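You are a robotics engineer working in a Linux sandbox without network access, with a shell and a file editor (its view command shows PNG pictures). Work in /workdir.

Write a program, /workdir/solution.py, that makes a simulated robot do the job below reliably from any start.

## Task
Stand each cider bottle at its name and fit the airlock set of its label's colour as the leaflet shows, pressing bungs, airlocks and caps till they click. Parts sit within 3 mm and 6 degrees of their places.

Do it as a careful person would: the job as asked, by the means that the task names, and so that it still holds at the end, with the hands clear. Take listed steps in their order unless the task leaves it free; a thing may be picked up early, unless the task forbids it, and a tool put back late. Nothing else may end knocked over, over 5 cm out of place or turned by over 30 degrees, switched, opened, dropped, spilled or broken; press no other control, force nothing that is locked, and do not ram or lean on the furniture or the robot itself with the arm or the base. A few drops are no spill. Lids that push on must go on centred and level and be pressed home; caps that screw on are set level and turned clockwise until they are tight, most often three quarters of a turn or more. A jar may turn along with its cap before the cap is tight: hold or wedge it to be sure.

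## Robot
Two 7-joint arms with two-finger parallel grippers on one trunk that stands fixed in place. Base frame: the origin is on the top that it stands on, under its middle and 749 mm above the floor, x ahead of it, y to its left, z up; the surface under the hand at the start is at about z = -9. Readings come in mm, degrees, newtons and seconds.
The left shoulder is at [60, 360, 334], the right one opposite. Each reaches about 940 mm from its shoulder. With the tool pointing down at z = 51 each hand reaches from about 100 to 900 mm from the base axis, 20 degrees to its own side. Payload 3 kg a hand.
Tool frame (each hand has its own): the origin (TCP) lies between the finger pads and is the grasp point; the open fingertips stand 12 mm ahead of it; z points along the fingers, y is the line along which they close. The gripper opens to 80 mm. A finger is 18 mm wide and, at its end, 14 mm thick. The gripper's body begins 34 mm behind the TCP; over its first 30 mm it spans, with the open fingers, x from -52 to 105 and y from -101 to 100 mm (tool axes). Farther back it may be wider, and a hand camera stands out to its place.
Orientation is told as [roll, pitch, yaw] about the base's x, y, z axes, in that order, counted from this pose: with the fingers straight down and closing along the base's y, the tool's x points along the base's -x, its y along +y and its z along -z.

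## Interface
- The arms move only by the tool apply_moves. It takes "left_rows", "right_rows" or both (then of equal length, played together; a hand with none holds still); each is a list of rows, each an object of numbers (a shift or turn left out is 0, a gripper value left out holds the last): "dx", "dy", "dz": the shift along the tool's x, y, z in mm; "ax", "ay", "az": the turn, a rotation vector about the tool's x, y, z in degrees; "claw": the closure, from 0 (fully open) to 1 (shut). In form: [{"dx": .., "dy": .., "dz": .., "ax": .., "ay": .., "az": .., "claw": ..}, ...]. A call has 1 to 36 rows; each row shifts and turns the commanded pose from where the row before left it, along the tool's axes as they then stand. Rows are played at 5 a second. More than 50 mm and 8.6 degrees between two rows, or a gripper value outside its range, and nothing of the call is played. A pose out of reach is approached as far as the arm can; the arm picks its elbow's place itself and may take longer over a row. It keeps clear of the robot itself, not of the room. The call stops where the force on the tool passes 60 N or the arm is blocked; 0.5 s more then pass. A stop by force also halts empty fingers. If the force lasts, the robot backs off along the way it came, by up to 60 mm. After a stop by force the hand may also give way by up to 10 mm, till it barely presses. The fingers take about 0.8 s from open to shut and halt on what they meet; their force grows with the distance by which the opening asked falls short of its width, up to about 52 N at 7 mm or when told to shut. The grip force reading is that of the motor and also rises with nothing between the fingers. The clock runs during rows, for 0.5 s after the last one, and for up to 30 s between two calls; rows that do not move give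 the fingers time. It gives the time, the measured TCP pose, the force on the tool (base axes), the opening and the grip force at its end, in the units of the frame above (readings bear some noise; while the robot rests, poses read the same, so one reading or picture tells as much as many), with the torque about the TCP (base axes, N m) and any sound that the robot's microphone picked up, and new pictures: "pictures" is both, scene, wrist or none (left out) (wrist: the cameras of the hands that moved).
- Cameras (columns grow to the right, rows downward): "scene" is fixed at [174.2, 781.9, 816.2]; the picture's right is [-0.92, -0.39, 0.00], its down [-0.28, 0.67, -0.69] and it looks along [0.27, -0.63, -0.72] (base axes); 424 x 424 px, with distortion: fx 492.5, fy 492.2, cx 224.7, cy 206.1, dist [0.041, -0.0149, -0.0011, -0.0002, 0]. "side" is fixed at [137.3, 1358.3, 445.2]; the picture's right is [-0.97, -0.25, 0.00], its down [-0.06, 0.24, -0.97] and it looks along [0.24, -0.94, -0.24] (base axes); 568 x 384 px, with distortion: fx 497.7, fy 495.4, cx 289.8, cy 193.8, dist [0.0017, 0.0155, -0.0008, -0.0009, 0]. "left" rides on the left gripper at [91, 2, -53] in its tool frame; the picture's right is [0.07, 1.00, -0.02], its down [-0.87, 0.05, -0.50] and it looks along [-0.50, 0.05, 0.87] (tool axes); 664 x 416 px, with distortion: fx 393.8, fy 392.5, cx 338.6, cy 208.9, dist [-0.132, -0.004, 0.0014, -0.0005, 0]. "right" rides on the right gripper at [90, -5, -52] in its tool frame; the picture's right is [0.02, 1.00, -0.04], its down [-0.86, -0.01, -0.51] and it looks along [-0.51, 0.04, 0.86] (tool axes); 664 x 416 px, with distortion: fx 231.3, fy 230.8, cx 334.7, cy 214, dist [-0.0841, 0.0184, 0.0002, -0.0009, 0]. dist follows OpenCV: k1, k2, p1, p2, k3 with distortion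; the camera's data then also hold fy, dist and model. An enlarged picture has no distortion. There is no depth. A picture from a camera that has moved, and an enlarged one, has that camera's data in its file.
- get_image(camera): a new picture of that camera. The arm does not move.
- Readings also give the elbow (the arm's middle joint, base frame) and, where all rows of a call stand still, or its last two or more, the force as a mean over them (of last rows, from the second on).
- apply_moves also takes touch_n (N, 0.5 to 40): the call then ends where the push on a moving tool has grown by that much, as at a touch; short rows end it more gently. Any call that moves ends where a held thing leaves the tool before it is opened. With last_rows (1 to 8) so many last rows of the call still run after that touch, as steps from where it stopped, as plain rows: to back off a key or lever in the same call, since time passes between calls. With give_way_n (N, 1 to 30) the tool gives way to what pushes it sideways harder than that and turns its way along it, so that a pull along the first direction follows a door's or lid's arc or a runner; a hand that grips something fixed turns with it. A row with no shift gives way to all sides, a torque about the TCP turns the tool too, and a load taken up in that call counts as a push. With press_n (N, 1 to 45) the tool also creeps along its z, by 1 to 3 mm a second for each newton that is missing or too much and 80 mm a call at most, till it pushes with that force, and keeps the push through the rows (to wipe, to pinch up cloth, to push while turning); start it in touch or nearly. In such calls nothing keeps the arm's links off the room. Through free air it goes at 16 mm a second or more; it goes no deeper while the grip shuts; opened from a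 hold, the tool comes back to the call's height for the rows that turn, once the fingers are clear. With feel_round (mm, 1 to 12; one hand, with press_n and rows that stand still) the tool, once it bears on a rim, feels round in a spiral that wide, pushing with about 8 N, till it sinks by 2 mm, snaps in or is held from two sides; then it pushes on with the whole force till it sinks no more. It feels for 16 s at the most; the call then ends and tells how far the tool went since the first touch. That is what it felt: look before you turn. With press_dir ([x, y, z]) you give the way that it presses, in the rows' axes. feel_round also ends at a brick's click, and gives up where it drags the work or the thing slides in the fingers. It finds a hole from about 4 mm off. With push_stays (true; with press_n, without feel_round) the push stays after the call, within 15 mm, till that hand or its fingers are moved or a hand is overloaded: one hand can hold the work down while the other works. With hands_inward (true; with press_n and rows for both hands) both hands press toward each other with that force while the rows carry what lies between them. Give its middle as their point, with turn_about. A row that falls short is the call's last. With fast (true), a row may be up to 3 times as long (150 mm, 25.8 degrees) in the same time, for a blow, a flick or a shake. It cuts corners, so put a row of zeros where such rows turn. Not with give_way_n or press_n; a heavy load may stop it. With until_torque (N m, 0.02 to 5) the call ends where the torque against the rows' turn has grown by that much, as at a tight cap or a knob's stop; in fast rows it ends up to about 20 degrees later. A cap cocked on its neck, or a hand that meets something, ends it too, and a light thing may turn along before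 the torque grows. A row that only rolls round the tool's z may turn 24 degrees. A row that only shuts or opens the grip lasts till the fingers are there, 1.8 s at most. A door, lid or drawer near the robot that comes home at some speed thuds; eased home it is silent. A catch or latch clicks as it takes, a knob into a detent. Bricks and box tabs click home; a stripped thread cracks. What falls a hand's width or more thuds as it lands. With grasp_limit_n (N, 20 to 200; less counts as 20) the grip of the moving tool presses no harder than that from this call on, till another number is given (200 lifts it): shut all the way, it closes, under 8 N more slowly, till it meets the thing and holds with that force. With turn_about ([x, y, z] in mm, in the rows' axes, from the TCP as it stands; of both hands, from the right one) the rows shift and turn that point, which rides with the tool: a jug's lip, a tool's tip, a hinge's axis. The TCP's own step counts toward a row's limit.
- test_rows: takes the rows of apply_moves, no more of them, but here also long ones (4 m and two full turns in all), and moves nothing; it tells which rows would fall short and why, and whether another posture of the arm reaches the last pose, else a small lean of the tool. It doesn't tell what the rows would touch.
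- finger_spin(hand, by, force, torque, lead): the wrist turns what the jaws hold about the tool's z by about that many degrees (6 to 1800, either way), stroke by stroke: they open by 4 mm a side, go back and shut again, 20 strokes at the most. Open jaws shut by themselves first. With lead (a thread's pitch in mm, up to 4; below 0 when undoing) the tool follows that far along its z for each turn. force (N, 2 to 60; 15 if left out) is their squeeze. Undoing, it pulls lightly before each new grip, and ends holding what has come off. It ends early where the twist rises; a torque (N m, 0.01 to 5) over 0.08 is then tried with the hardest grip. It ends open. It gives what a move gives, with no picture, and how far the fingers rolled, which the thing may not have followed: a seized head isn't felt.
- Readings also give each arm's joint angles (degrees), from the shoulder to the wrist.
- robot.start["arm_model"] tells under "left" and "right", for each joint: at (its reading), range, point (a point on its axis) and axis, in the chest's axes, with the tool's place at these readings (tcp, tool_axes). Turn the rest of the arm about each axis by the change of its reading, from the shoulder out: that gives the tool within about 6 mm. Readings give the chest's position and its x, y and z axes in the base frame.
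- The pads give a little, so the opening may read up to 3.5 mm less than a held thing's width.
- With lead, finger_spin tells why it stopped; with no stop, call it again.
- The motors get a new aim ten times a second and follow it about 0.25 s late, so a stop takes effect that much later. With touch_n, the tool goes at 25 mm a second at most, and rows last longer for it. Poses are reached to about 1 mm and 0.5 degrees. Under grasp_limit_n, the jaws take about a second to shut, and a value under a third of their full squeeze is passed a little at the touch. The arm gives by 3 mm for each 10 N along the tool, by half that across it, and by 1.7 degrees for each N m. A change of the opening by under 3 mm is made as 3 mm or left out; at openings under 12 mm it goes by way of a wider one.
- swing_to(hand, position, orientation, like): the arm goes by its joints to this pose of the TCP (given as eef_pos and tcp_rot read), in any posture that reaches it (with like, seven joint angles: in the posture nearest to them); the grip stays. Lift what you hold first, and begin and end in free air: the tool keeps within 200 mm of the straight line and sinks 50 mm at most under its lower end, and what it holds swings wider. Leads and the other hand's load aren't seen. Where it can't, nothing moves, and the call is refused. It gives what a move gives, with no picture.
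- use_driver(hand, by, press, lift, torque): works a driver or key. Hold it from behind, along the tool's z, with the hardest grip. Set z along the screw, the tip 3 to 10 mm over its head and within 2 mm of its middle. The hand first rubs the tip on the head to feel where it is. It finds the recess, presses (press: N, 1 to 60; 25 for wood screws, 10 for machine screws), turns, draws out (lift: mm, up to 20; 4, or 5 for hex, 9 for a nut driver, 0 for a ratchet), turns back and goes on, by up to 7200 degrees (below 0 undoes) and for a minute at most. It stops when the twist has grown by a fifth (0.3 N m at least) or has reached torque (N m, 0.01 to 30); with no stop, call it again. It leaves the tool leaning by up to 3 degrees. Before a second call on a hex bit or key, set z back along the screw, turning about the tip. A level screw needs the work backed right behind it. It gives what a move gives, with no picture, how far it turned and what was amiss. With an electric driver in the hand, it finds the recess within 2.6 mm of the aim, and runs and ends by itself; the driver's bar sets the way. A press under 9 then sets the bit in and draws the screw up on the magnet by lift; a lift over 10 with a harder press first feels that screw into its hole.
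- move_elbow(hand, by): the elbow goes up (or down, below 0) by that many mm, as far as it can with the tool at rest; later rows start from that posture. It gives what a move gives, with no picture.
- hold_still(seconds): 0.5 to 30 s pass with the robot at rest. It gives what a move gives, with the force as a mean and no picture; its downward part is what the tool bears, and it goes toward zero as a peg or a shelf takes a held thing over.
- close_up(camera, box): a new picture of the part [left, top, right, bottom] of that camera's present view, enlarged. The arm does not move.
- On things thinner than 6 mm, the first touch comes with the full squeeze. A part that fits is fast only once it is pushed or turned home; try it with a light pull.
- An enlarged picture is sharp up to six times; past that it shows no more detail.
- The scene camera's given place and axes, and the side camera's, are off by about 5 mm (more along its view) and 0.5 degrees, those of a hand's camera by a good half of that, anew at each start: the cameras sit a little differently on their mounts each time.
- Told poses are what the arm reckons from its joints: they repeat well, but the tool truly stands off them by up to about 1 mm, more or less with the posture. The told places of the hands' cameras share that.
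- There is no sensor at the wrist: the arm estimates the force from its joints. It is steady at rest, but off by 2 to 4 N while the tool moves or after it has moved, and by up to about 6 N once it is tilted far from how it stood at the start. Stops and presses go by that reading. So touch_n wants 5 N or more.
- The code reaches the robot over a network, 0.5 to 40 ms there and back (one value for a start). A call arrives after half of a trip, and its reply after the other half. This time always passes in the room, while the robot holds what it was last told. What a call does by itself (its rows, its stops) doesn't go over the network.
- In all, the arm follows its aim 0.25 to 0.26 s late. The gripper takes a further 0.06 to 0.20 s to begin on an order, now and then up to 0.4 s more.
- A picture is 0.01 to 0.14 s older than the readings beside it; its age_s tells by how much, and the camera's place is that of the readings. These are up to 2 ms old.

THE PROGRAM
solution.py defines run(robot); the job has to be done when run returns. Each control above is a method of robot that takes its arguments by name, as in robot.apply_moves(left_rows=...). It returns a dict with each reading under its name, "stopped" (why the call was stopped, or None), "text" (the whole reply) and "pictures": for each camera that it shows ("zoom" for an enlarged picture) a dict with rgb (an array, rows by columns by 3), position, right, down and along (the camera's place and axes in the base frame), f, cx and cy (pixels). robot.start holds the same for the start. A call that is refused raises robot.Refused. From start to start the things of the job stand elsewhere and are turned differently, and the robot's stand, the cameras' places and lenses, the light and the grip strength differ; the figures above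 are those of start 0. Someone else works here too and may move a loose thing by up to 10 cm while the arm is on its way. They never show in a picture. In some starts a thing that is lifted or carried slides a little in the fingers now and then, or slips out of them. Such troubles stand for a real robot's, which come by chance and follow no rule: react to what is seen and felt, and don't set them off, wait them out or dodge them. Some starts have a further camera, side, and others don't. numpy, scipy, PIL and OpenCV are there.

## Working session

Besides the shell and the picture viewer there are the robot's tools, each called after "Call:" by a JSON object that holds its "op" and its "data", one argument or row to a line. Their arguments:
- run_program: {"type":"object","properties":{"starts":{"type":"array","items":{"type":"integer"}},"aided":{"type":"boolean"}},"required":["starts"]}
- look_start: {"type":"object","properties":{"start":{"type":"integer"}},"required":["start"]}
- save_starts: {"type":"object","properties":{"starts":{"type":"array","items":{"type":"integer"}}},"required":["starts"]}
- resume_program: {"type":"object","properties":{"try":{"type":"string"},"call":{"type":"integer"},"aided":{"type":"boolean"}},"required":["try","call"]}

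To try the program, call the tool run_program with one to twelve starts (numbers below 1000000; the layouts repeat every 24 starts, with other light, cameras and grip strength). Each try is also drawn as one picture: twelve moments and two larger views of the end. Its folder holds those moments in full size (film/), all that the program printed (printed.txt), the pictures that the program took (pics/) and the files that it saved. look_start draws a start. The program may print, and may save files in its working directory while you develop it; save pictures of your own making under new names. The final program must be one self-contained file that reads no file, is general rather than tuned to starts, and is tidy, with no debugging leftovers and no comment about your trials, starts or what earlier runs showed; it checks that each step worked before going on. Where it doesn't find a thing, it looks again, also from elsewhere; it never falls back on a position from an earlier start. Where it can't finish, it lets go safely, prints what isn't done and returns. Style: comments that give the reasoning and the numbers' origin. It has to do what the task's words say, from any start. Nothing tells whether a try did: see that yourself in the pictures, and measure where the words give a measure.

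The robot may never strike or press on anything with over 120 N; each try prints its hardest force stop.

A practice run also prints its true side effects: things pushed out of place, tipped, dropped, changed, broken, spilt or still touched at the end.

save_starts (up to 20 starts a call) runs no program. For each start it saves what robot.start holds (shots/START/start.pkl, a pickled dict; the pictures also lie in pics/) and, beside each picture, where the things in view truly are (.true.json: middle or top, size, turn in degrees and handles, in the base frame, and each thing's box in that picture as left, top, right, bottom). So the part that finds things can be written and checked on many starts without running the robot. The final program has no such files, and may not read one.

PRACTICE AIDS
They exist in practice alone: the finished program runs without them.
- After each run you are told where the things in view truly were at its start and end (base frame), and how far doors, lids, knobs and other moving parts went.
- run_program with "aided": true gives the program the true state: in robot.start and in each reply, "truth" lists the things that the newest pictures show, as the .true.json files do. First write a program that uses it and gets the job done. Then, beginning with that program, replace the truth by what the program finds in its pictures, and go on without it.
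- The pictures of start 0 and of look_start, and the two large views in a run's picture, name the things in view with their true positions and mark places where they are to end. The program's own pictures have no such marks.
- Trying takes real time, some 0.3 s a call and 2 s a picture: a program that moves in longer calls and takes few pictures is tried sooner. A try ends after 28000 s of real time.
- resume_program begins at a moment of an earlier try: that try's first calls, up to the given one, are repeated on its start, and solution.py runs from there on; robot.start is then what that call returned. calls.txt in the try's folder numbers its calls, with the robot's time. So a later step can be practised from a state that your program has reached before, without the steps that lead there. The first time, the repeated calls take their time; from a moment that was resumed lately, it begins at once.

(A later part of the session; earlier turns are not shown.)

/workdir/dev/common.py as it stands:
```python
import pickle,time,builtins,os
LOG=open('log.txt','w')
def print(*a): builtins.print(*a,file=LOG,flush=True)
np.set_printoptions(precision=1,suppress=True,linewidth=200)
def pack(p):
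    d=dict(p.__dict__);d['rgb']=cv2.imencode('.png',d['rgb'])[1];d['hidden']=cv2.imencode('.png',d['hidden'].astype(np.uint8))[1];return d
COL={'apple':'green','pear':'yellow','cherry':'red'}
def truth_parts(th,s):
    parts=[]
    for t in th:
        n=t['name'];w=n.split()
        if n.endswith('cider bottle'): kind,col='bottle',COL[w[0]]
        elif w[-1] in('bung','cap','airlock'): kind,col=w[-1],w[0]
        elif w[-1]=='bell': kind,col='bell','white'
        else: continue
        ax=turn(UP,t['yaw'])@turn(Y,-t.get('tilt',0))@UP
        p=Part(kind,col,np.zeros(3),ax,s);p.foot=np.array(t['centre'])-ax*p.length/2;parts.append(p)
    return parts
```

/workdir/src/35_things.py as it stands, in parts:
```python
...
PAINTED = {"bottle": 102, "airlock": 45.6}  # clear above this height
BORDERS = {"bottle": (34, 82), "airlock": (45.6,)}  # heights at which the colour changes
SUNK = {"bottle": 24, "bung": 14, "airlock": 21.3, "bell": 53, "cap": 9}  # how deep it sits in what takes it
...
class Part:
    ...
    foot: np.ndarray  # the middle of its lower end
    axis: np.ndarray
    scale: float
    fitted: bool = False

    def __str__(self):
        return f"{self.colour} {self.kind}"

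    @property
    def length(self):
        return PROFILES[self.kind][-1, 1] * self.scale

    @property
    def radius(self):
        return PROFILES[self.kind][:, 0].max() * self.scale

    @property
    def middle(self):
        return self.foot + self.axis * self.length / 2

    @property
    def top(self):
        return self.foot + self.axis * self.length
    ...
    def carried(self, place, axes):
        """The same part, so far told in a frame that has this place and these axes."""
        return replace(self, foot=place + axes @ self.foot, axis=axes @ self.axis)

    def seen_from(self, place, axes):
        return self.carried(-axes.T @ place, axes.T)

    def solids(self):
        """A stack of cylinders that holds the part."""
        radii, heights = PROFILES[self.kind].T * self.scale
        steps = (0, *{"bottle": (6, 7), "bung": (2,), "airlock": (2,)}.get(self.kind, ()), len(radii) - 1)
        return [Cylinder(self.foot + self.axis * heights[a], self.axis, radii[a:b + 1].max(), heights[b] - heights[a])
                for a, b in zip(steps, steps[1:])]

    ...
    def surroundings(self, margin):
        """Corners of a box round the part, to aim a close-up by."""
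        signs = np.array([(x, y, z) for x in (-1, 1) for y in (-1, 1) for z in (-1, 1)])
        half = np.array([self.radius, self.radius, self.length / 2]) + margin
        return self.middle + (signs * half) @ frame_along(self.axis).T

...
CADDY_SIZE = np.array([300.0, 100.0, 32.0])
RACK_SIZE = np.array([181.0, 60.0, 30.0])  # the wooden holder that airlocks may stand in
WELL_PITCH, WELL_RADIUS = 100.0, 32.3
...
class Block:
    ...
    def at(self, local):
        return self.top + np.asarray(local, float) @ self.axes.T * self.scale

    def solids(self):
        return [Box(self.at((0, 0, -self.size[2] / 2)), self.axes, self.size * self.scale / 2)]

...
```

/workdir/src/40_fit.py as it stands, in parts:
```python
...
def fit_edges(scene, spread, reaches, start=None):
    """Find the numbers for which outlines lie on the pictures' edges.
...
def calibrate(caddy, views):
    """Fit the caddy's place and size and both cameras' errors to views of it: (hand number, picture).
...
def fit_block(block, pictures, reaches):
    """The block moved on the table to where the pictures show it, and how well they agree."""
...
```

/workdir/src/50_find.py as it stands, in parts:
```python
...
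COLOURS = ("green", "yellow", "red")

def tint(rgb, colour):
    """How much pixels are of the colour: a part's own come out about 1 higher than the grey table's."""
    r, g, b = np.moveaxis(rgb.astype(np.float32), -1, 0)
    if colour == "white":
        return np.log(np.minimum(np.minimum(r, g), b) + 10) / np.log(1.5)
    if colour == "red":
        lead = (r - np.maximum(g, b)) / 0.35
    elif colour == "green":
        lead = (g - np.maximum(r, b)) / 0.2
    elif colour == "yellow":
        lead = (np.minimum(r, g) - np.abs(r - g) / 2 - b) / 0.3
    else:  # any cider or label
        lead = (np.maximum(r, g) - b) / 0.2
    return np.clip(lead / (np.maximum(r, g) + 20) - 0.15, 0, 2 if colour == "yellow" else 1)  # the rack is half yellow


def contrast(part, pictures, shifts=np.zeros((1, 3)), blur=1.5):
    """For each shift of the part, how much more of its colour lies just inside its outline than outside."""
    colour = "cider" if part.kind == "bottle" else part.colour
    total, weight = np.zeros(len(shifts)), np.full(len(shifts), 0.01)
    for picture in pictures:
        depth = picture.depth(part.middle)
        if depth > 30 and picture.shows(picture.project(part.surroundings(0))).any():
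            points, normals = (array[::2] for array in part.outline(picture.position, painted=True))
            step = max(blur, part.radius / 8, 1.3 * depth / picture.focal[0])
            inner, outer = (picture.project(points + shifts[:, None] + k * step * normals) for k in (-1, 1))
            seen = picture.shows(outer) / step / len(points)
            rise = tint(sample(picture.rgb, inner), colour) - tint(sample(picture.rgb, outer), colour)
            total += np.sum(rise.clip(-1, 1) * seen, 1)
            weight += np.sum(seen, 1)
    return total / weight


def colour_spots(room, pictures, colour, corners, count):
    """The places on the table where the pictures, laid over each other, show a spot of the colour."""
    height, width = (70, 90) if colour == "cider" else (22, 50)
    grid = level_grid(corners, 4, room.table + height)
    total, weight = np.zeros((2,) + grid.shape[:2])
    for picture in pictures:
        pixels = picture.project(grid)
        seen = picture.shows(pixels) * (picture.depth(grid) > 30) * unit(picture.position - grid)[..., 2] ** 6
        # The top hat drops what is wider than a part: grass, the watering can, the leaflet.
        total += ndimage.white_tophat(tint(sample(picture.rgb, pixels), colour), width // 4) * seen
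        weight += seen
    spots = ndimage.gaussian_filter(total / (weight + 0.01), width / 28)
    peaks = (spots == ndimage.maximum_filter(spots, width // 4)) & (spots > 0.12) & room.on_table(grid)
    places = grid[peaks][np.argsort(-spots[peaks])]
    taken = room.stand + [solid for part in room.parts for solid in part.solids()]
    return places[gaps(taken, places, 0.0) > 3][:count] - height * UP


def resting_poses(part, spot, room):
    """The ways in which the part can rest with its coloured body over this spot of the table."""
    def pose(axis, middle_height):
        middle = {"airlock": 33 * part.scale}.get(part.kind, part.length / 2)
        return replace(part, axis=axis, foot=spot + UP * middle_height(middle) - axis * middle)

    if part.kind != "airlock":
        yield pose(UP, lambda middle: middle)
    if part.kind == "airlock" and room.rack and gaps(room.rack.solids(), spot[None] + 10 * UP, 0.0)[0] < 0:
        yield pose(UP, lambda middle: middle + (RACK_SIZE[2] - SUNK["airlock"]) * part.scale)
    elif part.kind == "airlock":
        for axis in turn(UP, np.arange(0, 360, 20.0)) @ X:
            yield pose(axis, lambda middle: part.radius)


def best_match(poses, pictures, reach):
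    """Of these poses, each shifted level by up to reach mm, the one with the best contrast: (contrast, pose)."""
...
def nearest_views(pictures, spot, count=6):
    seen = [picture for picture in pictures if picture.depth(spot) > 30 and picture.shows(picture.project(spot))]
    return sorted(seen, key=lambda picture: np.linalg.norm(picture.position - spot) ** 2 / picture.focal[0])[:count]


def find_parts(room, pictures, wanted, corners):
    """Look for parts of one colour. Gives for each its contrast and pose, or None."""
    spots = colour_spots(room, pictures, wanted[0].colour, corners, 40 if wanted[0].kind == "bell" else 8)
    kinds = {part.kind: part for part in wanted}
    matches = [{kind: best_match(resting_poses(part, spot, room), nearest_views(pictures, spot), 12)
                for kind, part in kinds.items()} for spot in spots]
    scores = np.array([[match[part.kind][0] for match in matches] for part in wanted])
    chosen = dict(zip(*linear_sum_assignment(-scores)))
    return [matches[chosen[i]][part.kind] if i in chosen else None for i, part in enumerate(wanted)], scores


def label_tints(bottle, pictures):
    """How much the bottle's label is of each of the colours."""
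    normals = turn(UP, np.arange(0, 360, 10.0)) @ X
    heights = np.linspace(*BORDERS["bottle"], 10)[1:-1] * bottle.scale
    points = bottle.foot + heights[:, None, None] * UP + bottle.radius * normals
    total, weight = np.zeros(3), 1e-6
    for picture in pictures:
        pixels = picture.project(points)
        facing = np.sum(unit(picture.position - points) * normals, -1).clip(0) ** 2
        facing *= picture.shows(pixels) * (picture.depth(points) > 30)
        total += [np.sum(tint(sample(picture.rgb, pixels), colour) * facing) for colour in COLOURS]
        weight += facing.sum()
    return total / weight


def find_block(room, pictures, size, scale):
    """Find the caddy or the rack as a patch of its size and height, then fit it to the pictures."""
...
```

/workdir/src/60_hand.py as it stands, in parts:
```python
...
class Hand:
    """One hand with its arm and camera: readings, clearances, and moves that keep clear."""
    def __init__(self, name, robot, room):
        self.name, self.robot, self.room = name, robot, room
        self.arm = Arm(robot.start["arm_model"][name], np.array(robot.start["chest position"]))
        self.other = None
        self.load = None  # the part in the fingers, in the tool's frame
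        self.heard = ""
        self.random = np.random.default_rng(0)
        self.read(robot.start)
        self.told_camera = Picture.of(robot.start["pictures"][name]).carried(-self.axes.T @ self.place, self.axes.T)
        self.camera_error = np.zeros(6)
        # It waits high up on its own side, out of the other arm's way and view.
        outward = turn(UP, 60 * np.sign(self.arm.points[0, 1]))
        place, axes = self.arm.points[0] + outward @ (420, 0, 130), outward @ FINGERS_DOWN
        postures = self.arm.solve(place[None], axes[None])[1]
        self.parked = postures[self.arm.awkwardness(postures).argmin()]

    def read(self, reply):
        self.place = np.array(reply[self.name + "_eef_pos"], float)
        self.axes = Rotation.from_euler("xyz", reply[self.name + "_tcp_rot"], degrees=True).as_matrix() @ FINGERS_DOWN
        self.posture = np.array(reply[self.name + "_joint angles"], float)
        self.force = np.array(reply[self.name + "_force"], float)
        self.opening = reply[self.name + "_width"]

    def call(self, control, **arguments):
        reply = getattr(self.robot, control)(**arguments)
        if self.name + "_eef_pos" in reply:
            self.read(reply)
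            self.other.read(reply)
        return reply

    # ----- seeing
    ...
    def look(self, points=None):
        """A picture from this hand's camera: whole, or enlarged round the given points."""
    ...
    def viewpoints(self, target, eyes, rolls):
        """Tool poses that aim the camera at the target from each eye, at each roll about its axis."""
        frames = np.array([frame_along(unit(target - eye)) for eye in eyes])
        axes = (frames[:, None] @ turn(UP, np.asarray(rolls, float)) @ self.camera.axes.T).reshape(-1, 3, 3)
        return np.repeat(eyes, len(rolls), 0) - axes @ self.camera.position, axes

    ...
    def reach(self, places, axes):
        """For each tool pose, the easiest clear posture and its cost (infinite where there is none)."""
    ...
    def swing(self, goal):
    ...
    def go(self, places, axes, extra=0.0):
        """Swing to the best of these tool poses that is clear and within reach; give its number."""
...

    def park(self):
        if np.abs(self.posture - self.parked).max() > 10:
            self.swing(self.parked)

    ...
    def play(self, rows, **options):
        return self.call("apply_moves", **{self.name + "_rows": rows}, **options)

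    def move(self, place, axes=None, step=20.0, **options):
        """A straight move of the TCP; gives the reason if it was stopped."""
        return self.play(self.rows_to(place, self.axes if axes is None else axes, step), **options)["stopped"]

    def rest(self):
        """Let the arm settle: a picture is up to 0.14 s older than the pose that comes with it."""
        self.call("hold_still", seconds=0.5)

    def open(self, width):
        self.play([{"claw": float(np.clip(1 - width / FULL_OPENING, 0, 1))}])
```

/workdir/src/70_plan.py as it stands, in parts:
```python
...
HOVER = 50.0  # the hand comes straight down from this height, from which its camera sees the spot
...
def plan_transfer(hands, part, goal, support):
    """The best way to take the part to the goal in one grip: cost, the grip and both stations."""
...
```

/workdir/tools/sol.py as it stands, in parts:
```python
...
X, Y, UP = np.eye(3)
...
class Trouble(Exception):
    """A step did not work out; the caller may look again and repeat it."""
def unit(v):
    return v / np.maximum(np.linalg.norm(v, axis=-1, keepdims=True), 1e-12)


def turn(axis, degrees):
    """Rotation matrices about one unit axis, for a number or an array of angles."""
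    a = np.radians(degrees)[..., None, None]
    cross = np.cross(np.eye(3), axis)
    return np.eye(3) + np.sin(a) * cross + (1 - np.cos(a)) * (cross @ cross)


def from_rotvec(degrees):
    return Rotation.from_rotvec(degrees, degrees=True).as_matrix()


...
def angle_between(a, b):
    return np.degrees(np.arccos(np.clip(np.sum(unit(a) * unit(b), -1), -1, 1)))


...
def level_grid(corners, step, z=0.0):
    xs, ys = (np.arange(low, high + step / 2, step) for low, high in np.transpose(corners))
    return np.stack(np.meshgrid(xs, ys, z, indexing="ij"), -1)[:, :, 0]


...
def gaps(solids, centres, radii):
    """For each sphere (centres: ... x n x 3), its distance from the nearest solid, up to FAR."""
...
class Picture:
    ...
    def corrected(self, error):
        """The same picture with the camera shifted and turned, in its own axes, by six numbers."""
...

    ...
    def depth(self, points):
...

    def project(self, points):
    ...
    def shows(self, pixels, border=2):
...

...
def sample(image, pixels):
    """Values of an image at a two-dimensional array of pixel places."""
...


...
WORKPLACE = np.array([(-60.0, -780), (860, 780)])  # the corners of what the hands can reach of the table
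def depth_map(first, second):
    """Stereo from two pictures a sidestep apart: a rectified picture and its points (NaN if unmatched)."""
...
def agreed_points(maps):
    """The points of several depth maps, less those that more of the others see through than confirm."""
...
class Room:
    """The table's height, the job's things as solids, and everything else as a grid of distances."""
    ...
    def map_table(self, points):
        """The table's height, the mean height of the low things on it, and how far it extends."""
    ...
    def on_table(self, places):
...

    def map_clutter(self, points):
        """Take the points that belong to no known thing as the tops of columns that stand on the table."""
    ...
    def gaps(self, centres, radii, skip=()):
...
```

View /workdir/view/a.png

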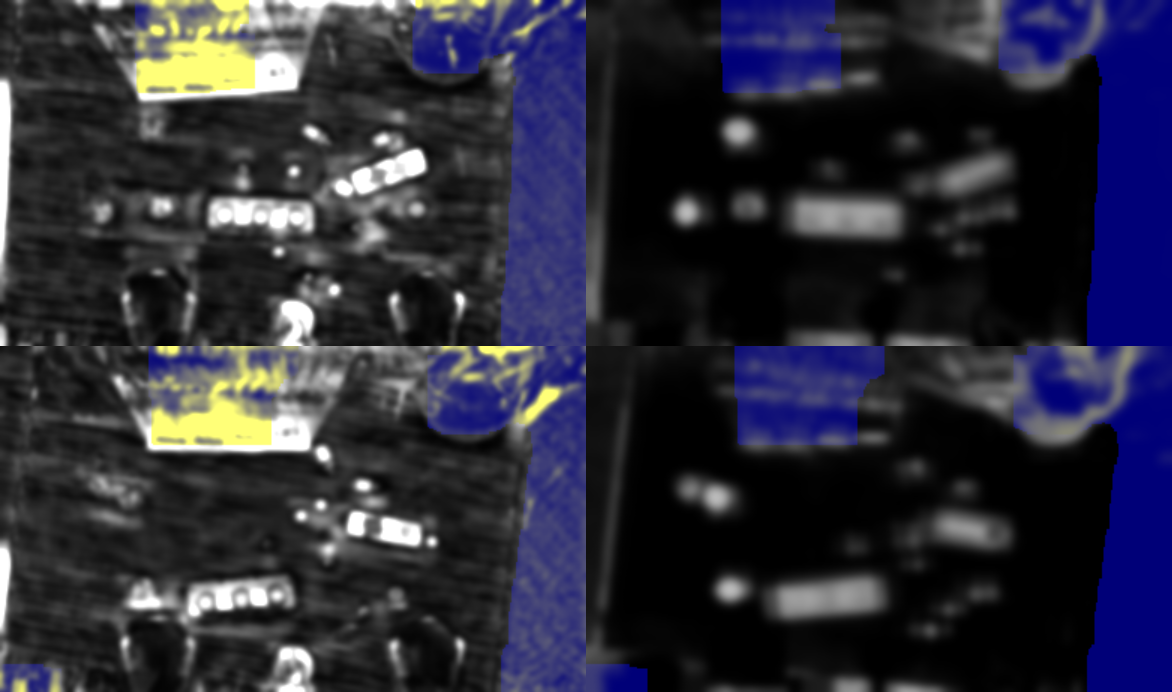

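```bash
cd /workdir && python3 - <<'EOF'
p='/workdir/src/50_find.py';s=open(p).read()
old=s[s.index("def colour_spots"):s.index("def resting_poses")]
new='''def colour_spots(room, pictures, paint, corners):
    """The places on the table where the pictures, laid over each other, show a spot of the paint; best first."""
    height, width = (70, 90) if paint == "cider" else (22, 50)
    grid = level_grid(corners, 4, room.table + height)
    total, weight = np.zeros((2,) + grid.shape[:2])
    for picture in pictures:
        pixels = picture.project(grid)
        seen = picture.shows(pixels) * (picture.depth(grid) > 30) * unit(picture.position - grid)[..., 2] ** 6
        values = np.maximum(tint(sample(picture.rgb, pixels), paint), np.median(tint(picture.rgb[::4, ::4], paint)))
        # The top hat drops what is wider than a part: grass, the watering can, the leaflet.
        total += ndimage.white_tophat(values, width // 4) * seen
        weight += seen
    spots = ndimage.gaussian_filter(total / (weight + 0.01), width / 36)
    peaks = (spots == ndimage.maximum_filter(spots, 9)) & (spots > 0.1) & room.on_table(grid)
    places = grid[peaks][np.argsort(-spots[peaks])]
    return places[gaps(room.stand, places, 0.0) > 0] - height * UP


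'''
s=s.replace(old,new)
old=s[s.index("def find_parts"):s.index("def label_tints")]
new='''def find_parts(room, pictures, wanted, corners, least):
    """Move the wanted parts to where the pictures show them; gives the contrasts of those that were found."""
    spots = {paint: colour_spots(room, pictures, paint, corners) for paint in {part.paint for part in wanted}}
    matches = []
    for part in {str(part): part for part in wanted}.values():
        # Many things are white or brown like cider, few have the plastic's colours.
        for spot in spots[part.paint][:8 if part.paint in COLOURS else 30]:
            views = nearest_views(pictures, spot + 20 * UP)
            score, pose = best_match(resting_poses(part, spot, room), views, max(12, 0.8 * part.radius))
            if part.kind != "bottle" or COLOURS[label_tints(pose, pictures).argmax()] == part.colour:
                matches.append((score, pose))
    found = {}
    for score, pose in sorted(matches, key=lambda match: -match[0]):
        missing = [part for part in wanted if part not in found]
        taken = [solid for part in room.parts if part not in missing for solid in part.solids()]
        alike = [part for part in missing if str(part) == str(pose)]
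        if alike and score > least and gaps(taken, pose.middle[None], 0.0)[0] > 3:
            alike[0].foot, alike[0].axis = pose.foot, pose.axis
            found[alike[0]] = score
    return found


'''
s=s.replace(old,new)
s=s.replace('''    colour = "cider" if part.kind == "bottle" else part.colour
''','').replace("tint(sample(picture.rgb, inner), colour) - tint(sample(picture.rgb, outer), colour)","tint(sample(picture.rgb, inner), part.paint) - tint(sample(picture.rgb, outer), part.paint)")
a=s.index("def tint");b=s.index("def contrast");s=s[:a]+s[a:b].replace("colour ==","paint ==").replace("rgb, colour","rgb, paint").replace("of the colour","of the paint")+s[b:]
open(p,'w').write(s)
p='/workdir/src/35_things.py';s=open(p).read()
s=s.replace('''    @property
    def length(self):''','''    @property
    def paint(self):
        return "cider" if self.kind == "bottle" else self.colour

    @property
    def length(self):''')
s=s.replace('''BORDERS = {"bottle": (34, 82), "airlock": (45.6,)}  # heights at which the colour changes''','''LABEL = (34, 82)  # the heights of its edges
BORDERS = {"bottle": LABEL, "airlock": (45.6,)}  # heights at which the colour changes''')
open(p,'w').write(s)
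p='/workdir/src/50_find.py';s=open(p).read();s=s.replace('*BORDERS["bottle"]','*LABEL');open(p,'w').write(s)

p='/workdir/src/60_hand.py';s=open(p).read()
s=s.replace('''            self.other.read(reply)
''','''            self.other.read(reply)
        self.heard += str(reply.get("heard") or "")
''')
s=s.replace('''    def rest(self):''','''    def rise(self, by):
        """Straight up. After a push the commanded pose lies deeper than the hand, which takes a second move."""
        goal = self.place + by * UP
        for _ in range(2):
            if goal[2] - self.place[2] > 3:
                self.move(goal, step=12)

    def rest(self):''')
open(p,'w').write(s)
EOF
cat >> src/40_fit.py <<'EOF'

def fit_part(part, pictures, shifts, turns):
    """The part moved to where the pictures show it, and how well they agree.

    shifts and turns (about its middle) are the ways in which it can be off, each as long as is likely.
    """
    def scene(numbers):
        shift, rotation = numbers[:len(shifts)] @ shifts, from_rotvec(numbers[len(shifts):] @ turns)
        moved = part.carried(part.middle + shift - rotation @ part.middle, rotation)
        return [(picture, moved) for picture in pictures]

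    numbers, agreement = fit_edges(scene, np.ones(len(shifts) + len(turns)), (5, 3.5, 2.5, 1.5, 1))
    return scene(numbers)[0][1], agreement

EOF
cat > src/65_survey.py <<'EOF'

# ---------------------------------------------------------------------------------------------
# Looking round before the work
# ---------------------------------------------------------------------------------------------

# For the left camera: x, y and how far ahead it looks. The first four are near the robot and show
# the tall things before the hand flies over them; with the last two they cover its half of the table.
SURVEY_STATIONS = ((270, 140, 400), (200, 150, 0), (210, 500, 0), (280, 440, 400), (500, 480, 0), (500, 160, 0))
SURVEY_HEIGHT = 530.0


def survey(hands):
    """Look at the whole table: its points by stereo, and views as (hand number, picture)."""
    maps, views = [], []
    for number, hand in enumerate(hands):
        hand.other.park()
        for x, y, ahead in SURVEY_STATIONS:
            below = np.array([x, y * hand.side, 0.0])
            try:
                hand.go(*hand.viewpoints(below + (ahead + 1) * X, [below + SURVEY_HEIGHT * UP], (-90, 90)))
            except Trouble:
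                continue  # the stations overlap, so the others see most of it
            hand.rest()
            first = hand.look()
            hand.move(hand.place + first.axes @ (35, 35, 0))  # aslant, so that the table's grain can be matched
            hand.rest()
            maps.append(depth_map(first, hand.look()))
            views.append((number, first))
            if not ahead:
                views.append((number, hand.look(below + np.outer((-230, 230), X + Y))))
    return agreed_points(maps), views


def calibration_views(hand, caddy):
    """The caddy from above, with the hand turned four ways, and aslant from four sides.

    Turning the hand turns the camera's error with it, which is what tells it from the caddy's place.
    """
    for lean, azimuth in ((lean, azimuth) for lean in (0, 35) for azimuth in (0, 90, 180, 270)):
        heading = turn(UP, caddy.yaw + azimuth)
        places, axes = hand.viewpoints(caddy.top, [caddy.top + heading @ turn(Y, lean) @ UP * 230], range(0, 360, 15))
        try:
            hand.go(places, axes, 0 if lean else (angle_between(axes[:, :, 0] * (1, 1, 0), heading @ X) / 25) ** 2)
        except Trouble:
            continue
        hand.rest()
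        yield hand.look()


def look_from(hands, target, ways, skip=()):
    """Aim a camera at the target from the easiest of these offsets with a free line of sight; gives the hand."""
    room = hands[0].room
    sight = room.gaps(target + np.linspace(0.15, 1, 15)[:, None] * ways[:, None], 0.0, skip).min(1)
    blocked = np.repeat(np.maximum(30 - sight, 0) / 3, 2)
    poses = {hand: hand.viewpoints(target, target + ways, (-90, 90)) for hand in hands}
    for hand in sorted(hands, key=lambda hand: np.min(hand.reach(*poses[hand])[1] + blocked) + hand.is_parked):
        hand.other.park()
        try:
            hand.go(*poses[hand], blocked)
        except Trouble:
            continue
        hand.rest()
        return hand
    raise Trouble("no camera can be brought to look there")


def offsets(distance, leans, azimuths):
    return np.array([turn(UP, azimuth) @ turn(Y, lean) @ UP * distance for lean in leans for azimuth in azimuths])


def plate_points(caddy, side, well):
    """Points of the caddy's long face under a well, laid out as a picture of it from outside."""
    along, down = np.meshgrid(np.arange(-48, 48, 0.4), np.arange(0, CADDY_SIZE[2], 0.4))
    return caddy.at(np.stack([well * WELL_PITCH - side * along, np.full(down.shape, side * CADDY_SIZE[1] / 2), -down], -1))


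def read_names(hands, caddy, pictures):
    """For each label's colour, the number of the well (-1, 0 or 1) whose plate bears that cider's name."""
    def brightness(side):
        points = np.hstack([plate_points(caddy, side, well)[20:60:4, ::4] for well in (-1, 0, 1)])
        values = [np.zeros(1)]
        for picture in pictures:
            facing = unit(picture.position - points) @ caddy.axes[:, 1] * side > 0.25
            pixels = picture.project(points)
            values.append(sample(picture.rgb, pixels)[picture.shows(pixels) & facing, 2])
        return np.median(np.concatenate(values))

    side = max((-1, 1), key=brightness)  # the plates are white, the wood is dark
    plates = []
    for well in (-1, 0, 1):
        points = plate_points(caddy, side, well)
        ways = offsets(210, (35, 50), caddy.yaw + 90 * side + np.arange(-40, 41, 20))
        picture = look_from(hands, points.mean((0, 1)), ways, [caddy]).look(points.reshape(-1, 3))
        plates.append(sample(picture.rgb, picture.project(points)))
    note("plates", plates, brightness(-1), brightness(1))
    return dict(zip(COLOURS, (side, 0, -side)))

EOF
cat > src/80_job.py <<'EOF'

# ---------------------------------------------------------------------------------------------
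# The job
# ---------------------------------------------------------------------------------------------

STEPS = ("bottle", "bung", "airlock", "bell", "cap")  # in the leaflet's order
CLICKING = ("bung", "airlock", "cap")
GRIP_FORCES = {"bottle": 200, "bung": 25, "airlock": 30, "bell": 20, "cap": 25}


class Job:
    def __init__(self, robot):
        self.room = Room()
        self.hands = left, right = Hand("left", robot, self.room), Hand("right", robot, self.room)
        left.other, right.other = right, left
        self.wells = {}
        self.stacks = {colour: [] for colour in COLOURS}

    def look_round(self):
        room = self.room
        for hand in self.hands:
            hand.move(np.append(hand.place[:2], 420), step=40)
            hand.open(0)
        points, views = survey(self.hands)
        room.map_table(points)
        room.caddy, _ = find_block(room, [picture for _, picture in views], CADDY_SIZE, 0.97)
        room.map_clutter(points)
        near = []
        for number in (1, 0):
            self.hands[number].other.park()
            near += [(number, picture) for picture in calibration_views(self.hands[number], room.caddy)]
        room.caddy, errors, agreement = calibrate(room.caddy, near)
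        note("calibrated", None, room.caddy, errors, agreement, len(near))
        room.table = room.caddy.at(-CADDY_SIZE * UP)[2]
        for hand, error in zip(self.hands, errors):
            hand.camera_error = error
        pictures = [picture.corrected(errors[number]) for number, picture in views]
        near = [picture.corrected(errors[number]) for number, picture in near]
        scale = room.caddy.scale
        room.rack, agreement = find_block(room, pictures, RACK_SIZE, scale)
        note("rack", None, room.rack, agreement)
        for kinds in (("bottle",), CLICKING, ("bell",)):
            wanted = [Part(kind, "white" if kind == "bell" else colour, -1000 * UP, UP, scale)
                      for kind in kinds for colour in COLOURS]
            room.parts += wanted
            found = find_parts(room, pictures, wanted, WORKPLACE, 0.15)
            note("found", None, [(str(part), round(found.get(part, 0), 2), part.middle.round()) for part in wanted])
        room.map_clutter(points)
        self.wells = read_names(self.hands, room.caddy, near)

    def measure(self, hand, part, reach=9):
        picture = hand.look(part.surroundings(10))
        _, pose = best_match([part], [picture], reach)
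        pose, agreement = fit_part(pose, [picture], np.diag([3, 3, 0.6]), 5 * UP[None])
        score = contrast(pose, [picture])[0]
        note("measure", (picture, replace(part), pose), str(part), pose.middle - part.middle, round(score, 2), round(agreement, 2))
        if score < 0.15 or agreement < 0.3:
            raise Trouble(f"the {part} is not where it was")
        part.foot, part.axis = pose.foot, pose.axis

    def look_for(self, part):
        pictures = []
        for azimuth in (180, 60, 300):
            hand = look_from(self.hands, part.middle, offsets(330, (15, 30), azimuth + np.arange(-40, 41, 20)), [part])
            pictures.append(hand.look(part.surroundings(120)))
            found = find_parts(self.room, pictures, [part], part.middle[:2] + [[-160], [160]], 0.4)
            note("look_for", (pictures[-1], replace(part)), str(part), list(found.values()), part.middle)
            if found:
                return

    def seat(self, part, colour):
        below = [other for other in self.stacks[colour] if other.kind != "bell" and other is not part]
        mouth = below[-1].top if below else self.room.caddy.at(self.wells[colour] * WELL_PITCH * X)
        return replace(part, foot=mouth - SUNK[part.kind] * part.scale * UP, axis=UP)

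    def hover(self, station):
        hand = station.hand
        hand.other.park()
        if not hand.load:
            hand.open(station.opening)
        hand.swing(station.posture)
        hand.rest()
        return hand

    def take(self, part, held, station):
        hand = self.hover(station)
        self.measure(hand, part)
        place, axes = pose_for(part, held, station.axes)
        hand.move(place + HOVER * UP, axes)
        hand.move(place, axes, step=8, touch_n=12)
        if hand.place[2] > place[2] + 2:
            raise Trouble(f"the hand met something on its way down to the {part}")
        hand.play([{"claw": 1}], grasp_limit_n=GRIP_FORCES[part.kind])
        load = part.seen_from(hand.place, hand.axes)
        hand.load = replace(load, foot=load.foot * (1, 0, 1), axis=unit(load.axis * (1, 0, 1)))
        self.room.parts.remove(part)
        hand.rise(HOVER)
        hand.rest()
        self.check_load(hand)

    def check_load(self, hand):
        expected = hand.load.carried(hand.place, hand.axes)
        picture = hand.look(expected.surroundings(8))
        pose, agreement = fit_part(expected, [picture], np.diag([2, 0.6, 2]) @ hand.axes.T, 3 * hand.axes[None, :, 1])
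        note("load", (picture, expected, pose, hand.place, hand.axes, hand.opening), str(pose), (pose.foot - expected.foot) @ hand.axes, round(angle_between(pose.axis, expected.axis), 1), round(agreement, 2))
        if hand.opening < 8:
            raise Trouble("slipped")

    def fit(self, part, colour):
        stack = self.stacks[colour]
        lift = (SUNK["bell"] - 23) * part.scale * UP * (part.kind == "bell")
        cost, held, take, leave = plan_transfer(self.hands, part, self.seat(part, colour).carried(lift, np.eye(3)), stack)
        if held is None:
            raise Trouble("no plan")
        note("plan", None, str(part), take.hand.name, round(cost, 1), held.axis * 10)
        self.take(part, held, take)
        hand = self.hover(leave)
        self.check_load(hand)
        below = [other for other in stack if other.kind != "bell"]
        if below:
            self.measure(hand, below[-1], 3)
        else:
            caddy, agreement = fit_block(self.room.caddy, [picture := hand.look()], (5, 3, 2))
            note("caddy", (picture, caddy), caddy.top - self.room.caddy.top, round(agreement, 2))
        goal = self.seat(part, colour)
        place, axes = pose_for(goal.carried(lift, np.eye(3)), hand.load, leave.axes)
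        hand.heard = ""
        hand.move(place + (min(SUNK[part.kind], 24) + 6) * UP, axes, step=8)
        hand.move(place - 5 * UP * (part.kind != "bell"), axes, step=3, touch_n=8)
        note("touch", None, hand.place - place)
        pushed = 0
        while part.kind in CLICKING and "snap" not in hand.heard and hand.force[2] < 44 and -3 < hand.place[2] - place[2] < 4 and pushed < 40:
            hand.move(hand.place - 4 * UP, step=2)
            pushed += 4
        if pushed:
            hand.move(hand.place + (pushed - 2) * UP, step=8)
        hand.open(leave.opening)
        hand.load = None
        part.foot, part.axis, part.fitted = goal.foot, UP, True
        self.room.parts.append(part)
        stack.append(part)
        hand.rise(HOVER)
        hand.rest()
        try:
            self.measure(hand, part, 3)
        except Trouble:
            pass
        note("done", None, str(part), hand.heard)

    def work(self):
        self.look_round()
        for kind in STEPS:
            for colour in COLOURS:
                if len(self.stacks[colour]) < STEPS.index(kind):
                    continue
                part = next(p for p in self.room.parts if p.kind == kind and p.colour in (colour, "white") and not p.fitted)
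                for _ in range(3):
                    try:
                        self.fit(part, colour)
                        break
                    except Trouble as trouble:
                        note("TROUBLE", None, trouble)
                        if str(trouble) == "no plan":
                            break
                        for hand in self.hands:
                            if hand.load:
                                hand.load = None
                                self.room.parts.append(part)
                            if not hand.is_parked:
                                hand.rise(HOVER)
                        self.look_for(part)


def run(robot):
    Job(robot).work()

EOF
cat >> src/70_plan.py <<'EOF'

def pose_for(part, held, axes):
    """The tool's pose, turned as little as can be from these axes, in which held comes to lie on part."""
    axis = axes @ held.axis
    axes = from_rotvec(unit(np.cross(axis, part.axis)) * angle_between(axis, part.axis)) @ axes
    return part.foot - axes @ held.foot, axes

EOF
python3 - <<'EOF'
p='/workdir/src/60_hand.py';s=open(p).read()
s=s.replace('''        outward = turn(UP, 60 * np.sign(self.arm.points[0, 1]))''','''        outward = turn(UP, 60 * self.side)''').replace("        self.other = None\n","        self.side = np.sign(self.arm.points[0, 1])\n        self.other = None\n")
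s=s.replace('''    def park(self):
        if np.abs(self.posture - self.parked).max() > 10:
''','''    @property
    def is_parked(self):
        return np.abs(self.posture - self.parked).max() < 10

    def park(self):
        if not self.is_parked:
''')
open(p,'w').write(s)
EOF
cat > dev/log.py <<'EOF'
NOTES=[];STATE={'n':0,'truth':[]}
def small(x):
    if isinstance(x,Picture): return ('Picture',pack(x))
    if isinstance(x,Part): return ('Part',dict(x.__dict__))
    if isinstance(x,Block): return ('Block',dict(x.__dict__))
    if isinstance(x,(tuple,list)): return [small(v) for v in x]
    return x
def note(tag,data,*text):
    extra=''
    if tag in('measure','load') and STATE['truth']:
        p=data[2];c=[q for q in truth_parts(STATE['truth'],p.scale) if str(q)==str(p)]
        if c:
            q=min(c,key=lambda q:np.linalg.norm(q.middle-p.middle));extra=f'| err {p.middle-q.middle} prior {data[1].middle-q.middle} tilt {angle_between(q.axis,UP)-angle_between(data[1].axis,UP):.0f}'
    print(f'#{len(NOTES)}',tag,*text,extra);NOTES.append((tag,small(data),STATE['truth']))
_call=Hand.call
def call(h,c,**k):
    STATE['n']+=1
    try: r=_call(h,c,**k)
    except h.robot.Refused as e:
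        print('  REFUSED',STATE['n'],c,str(e)[:60],np.round(k.get('position',0)));raise
    if 'truth' in r: STATE['truth']=r['truth']
    if c=='apply_moves' or r.get('stopped') or r.get('heard'):
        st=(r.get('stopped') or '').replace('; the commanded pose is now the measured one','').replace('the force on the tool changed by as much as was asked','TOUCH')
        print('   ',STATE['n'],c[:5],h.name[0],r['t'],h.place,'F',h.force,'w',h.opening,st,r.get('heard',''))
    return r
Hand.call=call
_survey=survey
def survey(hands):
    points,views=_survey(hands);note('survey',(points[::2].astype(np.float16),views));return points,views
_run=run
def run(robot):
    STATE['truth']=robot.start.get('truth',[]);note('start',None)
    try: _run(robot)
    finally: pickle.dump(NOTES,open('notes.pkl','wb'));print('cpu',time.process_time())
EOF
python3 tools/build.py dev/common.py dev/log.py
```

```text
(no output)
```

Call:
{"op": "run_program", "data": {
  "starts": [0,1,2,5],
  "aided": true
}}

```text
start 0: the program ran to its end; ended at 417 s after 344 calls; force stops 0; side effects: al pear bung was dropped, not set down; picture: runs/012_start0/film.png
truly, at the start (base frame, mm): bottle caddy middle [336.0, 257.0, 7.0], turned -106.0 degrees; apple cider bottle middle [408.0, 469.0, 65.0], turned 79.0 degrees; airlock bell middle [467.0, 183.0, 8.0], turned 66.0 degrees; pear cider bottle middle [507.0, 369.0, 65.0], turned 163.0 degrees; airlock bell middle [315.0, -4.0, 8.0], turned 6.0 degrees; cherry cider bottle middle [513.0, 473.0, 65.0], turned 155.0 degrees; airlock bell middle [462.0, -268.0, 8.0], turned 161.0 degrees; green bung middle [341.0, 48.0, 4.0], turned 72.0 degrees; green airlock middle [336.0, -245.0, 7.0], turned -36.0 degrees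; green airlock cap middle [160.0, -167.0, -3.0], turned 158.0 degrees; yellow bung middle [161.0, 100.0, 4.0], turned 27.0 degrees; yellow airlock middle [479.0, -20.0, 7.0], turned -22.0 degrees; yellow airlock cap middle [261.0, 60.0, -3.0], turned 117.0 degrees; red bung middle [394.0, 45.0, 4.0], turned -124.0 degrees; red airlock middle [494.0, -166.0, 7.0], turned 88.0 degrees; red airlock cap middle [334.0, -314.0, -3.0], turned -109.0 degrees
truly, at the end (base frame, mm):

start 1: the program crashed; ended at 184 s after 152 calls; force stops 0; side effects: none; picture: runs/012_start1/film.png
truly, at the start (base frame, mm): bottle caddy middle [232.0, 139.0, 15.0], turned -96.0 degrees; apple cider bottle middle [328.0, 431.0, 73.0], turned -54.0 degrees; airlock bell middle [495.0, 67.0, 16.0], turned 104.0 degrees; pear cider bottle middle [526.0, 333.0, 73.0], turned -71.0 degrees; airlock bell middle [178.0, -122.0, 16.0], turned -101.0 degrees; cherry cider bottle middle [254.0, 475.0, 73.0], turned 75.0 degrees; airlock bell middle [219.0, -225.0, 16.0], turned -117.0 degrees; green bung middle [347.0, -98.0, 12.0], turned -111.0 degrees; green airlock middle [473.0, -321.0, 15.0], turned -158.0 degrees; green airlock cap middle [342.0, -220.0, 5.0], turned -68.0 degrees; yellow bung middle [340.0, 93.0, 12.0], turned 158.0 degrees; yellow airlock middle [483.0, -132.0, 15.0], turned 70.0 degrees; yellow airlock cap middle [286.0, -367.0, 5.0], turned -120.0 degrees; red bung middle [454.0, 16.0, 12.0], turned -130.0 degrees; red airlock middle [519.0, -238.0, 15.0], turned -45.0 degrees; red airlock cap middle [138.0, -215.0, 5.0], turned -146.0 degrees
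truly, at the end (base frame, mm): bottle caddy middle [232.0, 139.0, 15.0], turned -96.0 degrees; apple cider bottle middle [328.0, 431.0, 73.0], turned -54.0 degrees; airlock bell middle [495.0, 67.0, 16.0], turned 104.0 degrees; pear cider bottle middle [526.0, 333.0, 73.0], turned -71.0 degrees; airlock bell middle [178.0, -122.0, 16.0], turned -101.0 degrees; cherry cider bottle middle [254.0, 475.0, 73.0], turned 75.0 degrees; airlock bell middle [219.0, -225.0, 16.0], turned -117.0 degrees; green bung middle [347.0, -98.0, 12.0], turned -111.0 degrees; green airlock middle [473.0, -321.0, 15.0], turned -158.0 degrees; green airlock cap middle [342.0, -220.0, 5.0], turned -68.0 degrees; yellow bung middle [340.0, 93.0, 12.0], turned 158.0 degrees; yellow airlock middle [483.0, -132.0, 15.0], turned 70.0 degrees; yellow airlock cap middle [286.0, -367.0, 5.0], turned -120.0 degrees; red bung middle [454.0, 16.0, 12.0], turned -130.0 degrees; red airlock middle [519.0, -238.0, 15.0], turned -45.0 degrees; red airlock cap middle [138.0, -215.0, 5.0], turned -146.0 degrees
Traceback (most recent call last):
  File "solution.py", line 1568, in run
    try: _run(robot)
         ~~~~^^^^^^^
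  File "solution.py", line 1513, in run
    Job(robot).work()
    ~~~~~~~~~~~~~~~^^
  File "solution.py", line 1489, in work
    self.look_round()
    ~~~~~~~~~~~~~~~^^
  File "solution.py", line 1387, in look_round
    self.wells = read_names(self.hands, room.caddy, near)
                 ~~~~~~~~~~^^^^^^^^^^^^^^^^^^^^^^^^^^^^^^
  File "solution.py", line 1248, in read_names
    picture = look_from(hands, points.mean((0, 1)), ways, [caddy]).look(points.reshape(-1, 3))
              ~~~~~~~~~^^^^^^^^^^^^^^^^^^^^^^^^^^^^^^^^^^^^^^^^^^^
  File "solution.py", line 1219, in look_from
    raise Trouble("no camera can be brought to look there")
<run_path>.Trouble: no camera can be brought to look there

start 2: the program ran to its end; ended at 468 s after 394 calls; force stops 0; side effects: none; picture: runs/012_start2/film.png
truly, at the start (base frame, mm): bottle caddy middle [196.0, 151.0, 14.0], turned -174.0 degrees; apple cider bottle middle [227.0, 301.0, 72.0], turned 97.0 degrees; airlock bell middle [550.0, 267.0, 15.0], turned -164.0 degrees; pear cider bottle middle [350.0, 423.0, 72.0], turned -104.0 degrees; airlock bell middle [389.0, 35.0, 15.0], turned -81.0 degrees; cherry cider bottle middle [400.0, 211.0, 72.0], turned -99.0 degrees; airlock bell middle [567.0, -93.0, 15.0], turned -81.0 degrees; green bung middle [364.0, -121.0, 11.0], turned -56.0 degrees; green airlock middle [325.0, -430.0, 15.0], turned 24.0 degrees; green airlock cap middle [300.0, -200.0, 5.0], turned 103.0 degrees; yellow bung middle [242.0, -127.0, 11.0], turned 115.0 degrees; yellow airlock middle [443.0, -67.0, 15.0], turned -22.0 degrees; yellow airlock cap middle [236.0, -309.0, 5.0], turned -95.0 degrees; red bung middle [221.0, -197.0, 11.0], turned -107.0 degrees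; red airlock middle [370.0, -235.0, 15.0], turned 36.0 degrees; red airlock cap middle [91.0, -228.0, 5.0], turned -160.0 degrees
truly, at the end (base frame, mm): bottle caddy middle [197.0, 151.0, 14.0], turned -174.0 degrees; apple cider bottle middle [101.0, 142.0, 80.0], turned 76.0 degrees; airlock bell middle [550.0, 267.0, 15.0], turned -164.0 degrees; pear cider bottle middle [198.0, 151.0, 80.0], turned -15.0 degrees; airlock bell middle [389.0, 35.0, 15.0], turned -81.0 degrees; cherry cider bottle middle [292.0, 160.0, 80.0], turned -69.0 degrees; airlock bell middle [567.0, -93.0, 15.0], turned -81.0 degrees; green bung middle [623.0, -131.0, 11.0], turned 170.0 degrees; green airlock middle [325.0, -430.0, 15.0], turned 24.0 degrees; green airlock cap middle [300.0, -200.0, 5.0], turned 103.0 degrees; yellow bung middle [681.0, -359.0, 11.0], turned 127.0 degrees; yellow airlock middle [443.0, -67.0, 15.0], turned -22.0 degrees; yellow airlock cap middle [236.0, -309.0, 5.0], turned -95.0 degrees; red bung middle [237.0, 541.0, 11.0], turned 166.0 degrees; red airlock middle [370.0, -235.0, 15.0], turned 36.0 degrees; red airlock cap middle [91.0, -228.0, 5.0], turned -160.0 degrees

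start 5: the program crashed; ended at 321 s after 255 calls; force stops 0; side effects: al apple bung is still touched; picture: runs/012_start5/film.png
truly, at the start (base frame, mm): bottle caddy middle [254.0, 175.0, 8.0], turned -7.0 degrees; apple cider bottle middle [355.0, 469.0, 66.0], turned -44.0 degrees; airlock bell middle [381.0, -121.0, 9.0], turned -6.0 degrees; pear cider bottle middle [236.0, 421.0, 66.0], turned -27.0 degrees; airlock bell middle [469.0, 40.0, 9.0], turned -84.0 degrees; cherry cider bottle middle [438.0, 365.0, 66.0], turned 164.0 degrees; airlock bell middle [408.0, -166.0, 9.0], turned -78.0 degrees; green bung middle [170.0, -238.0, 5.0], turned 2.0 degrees; green airlock middle [480.0, -379.0, 9.0], turned -155.0 degrees; green airlock cap middle [249.0, -221.0, -2.0], turned 44.0 degrees; yellow bung middle [268.0, 0.0, 5.0], turned -176.0 degrees; yellow airlock middle [543.0, -90.0, 41.0], turned -163.0 degrees; yellow airlock cap middle [357.0, -433.0, -2.0], turned -126.0 degrees; red bung middle [415.0, 275.0, 5.0], turned -50.0 degrees; red airlock middle [374.0, -261.0, 9.0], turned -93.0 degrees; red airlock cap middle [66.0, -220.0, -2.0], turned 124.0 degrees
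truly, at the end (base frame, mm): bottle caddy middle [254.0, 175.0, 8.0], turned -7.0 degrees; apple cider bottle middle [156.0, 188.0, 73.0], turned 40.0 degrees; airlock bell middle [381.0, -121.0, 9.0], turned -6.0 degrees; pear cider bottle middle [252.0, 175.0, 73.0], turned 33.0 degrees; airlock bell middle [469.0, 40.0, 9.0], turned -84.0 degrees; cherry cider bottle middle [350.0, 164.0, 73.0], turned -36.0 degrees; airlock bell middle [408.0, -166.0, 9.0], turned -78.0 degrees; green bung middle [13.0, -237.0, 181.0], turned 140.0 degrees; green airlock middle [480.0, -379.0, 9.0], turned -155.0 degrees; green airlock cap middle [249.0, -221.0, -2.0], turned 44.0 degrees; yellow bung middle [268.0, 0.0, 5.0], turned -176.0 degrees; yellow airlock middle [543.0, -90.0, 41.0], turned -163.0 degrees; yellow airlock cap middle [357.0, -433.0, -2.0], turned -126.0 degrees; red bung middle [415.0, 275.0, 5.0], turned -50.0 degrees; red airlock middle [374.0, -261.0, 9.0], turned -93.0 degrees; red airlock cap middle [66.0, -220.0, -2.0], turned 124.0 degrees
Traceback (most recent call last):
  File "solution.py", line 1497, in work
    self.fit(part, colour)
    ~~~~~~~~^^^^^^^^^^^^^^
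  File "solution.py", line 1459, in fit
    self.measure(hand, below[-1], 3)
    ~~~~~~~~~~~~^^^^^^^^^^^^^^^^^^^^
  File "solution.py", line 1396, in measure
    raise Trouble(f"the {part} is not where it was")
<run_path>.Trouble: the green bottle is not where it was

During handling of the above exception, another exception occurred:

Traceback (most recent call last):
  File "solution.py", line 1568, in run
    try: _run(robot)
         ~~~~^^^^^^^
  File "solution.py", line 1513, in run
    Job(robot).work()
    ~~~~~~~~~~~~~~~^^
  File "solution.py", line 1509, in work
    self.look_for(part)
    ~~~~~~~~~~~~~^^^^^^
  File "solution.py", line 1402, in look_for
    hand = look_from(self.hands, part.middle, offsets(330, (15, 30), azimuth + np.arange(-40, 41, 20)), [part])
  File "solution.py", line 1212, in look_from
    hand.other.park()
    ~~~~~~~~~~~~~~~^^
  File "solution.py", line 1124, in park
    self.swing(self.parked)
    ~~~~~~~~~~^^^^^^^^^^^^^
  File "solution.py", line 1081, in swing
    for posture in self.route(goal):
                   ~~~~~~~~~~^^^^^^
  File "solution.py", line 1078, in route
    raise Trouble("there is no clear way for the arm")
<run_path>.Trouble: there is no clear way for the arm
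```

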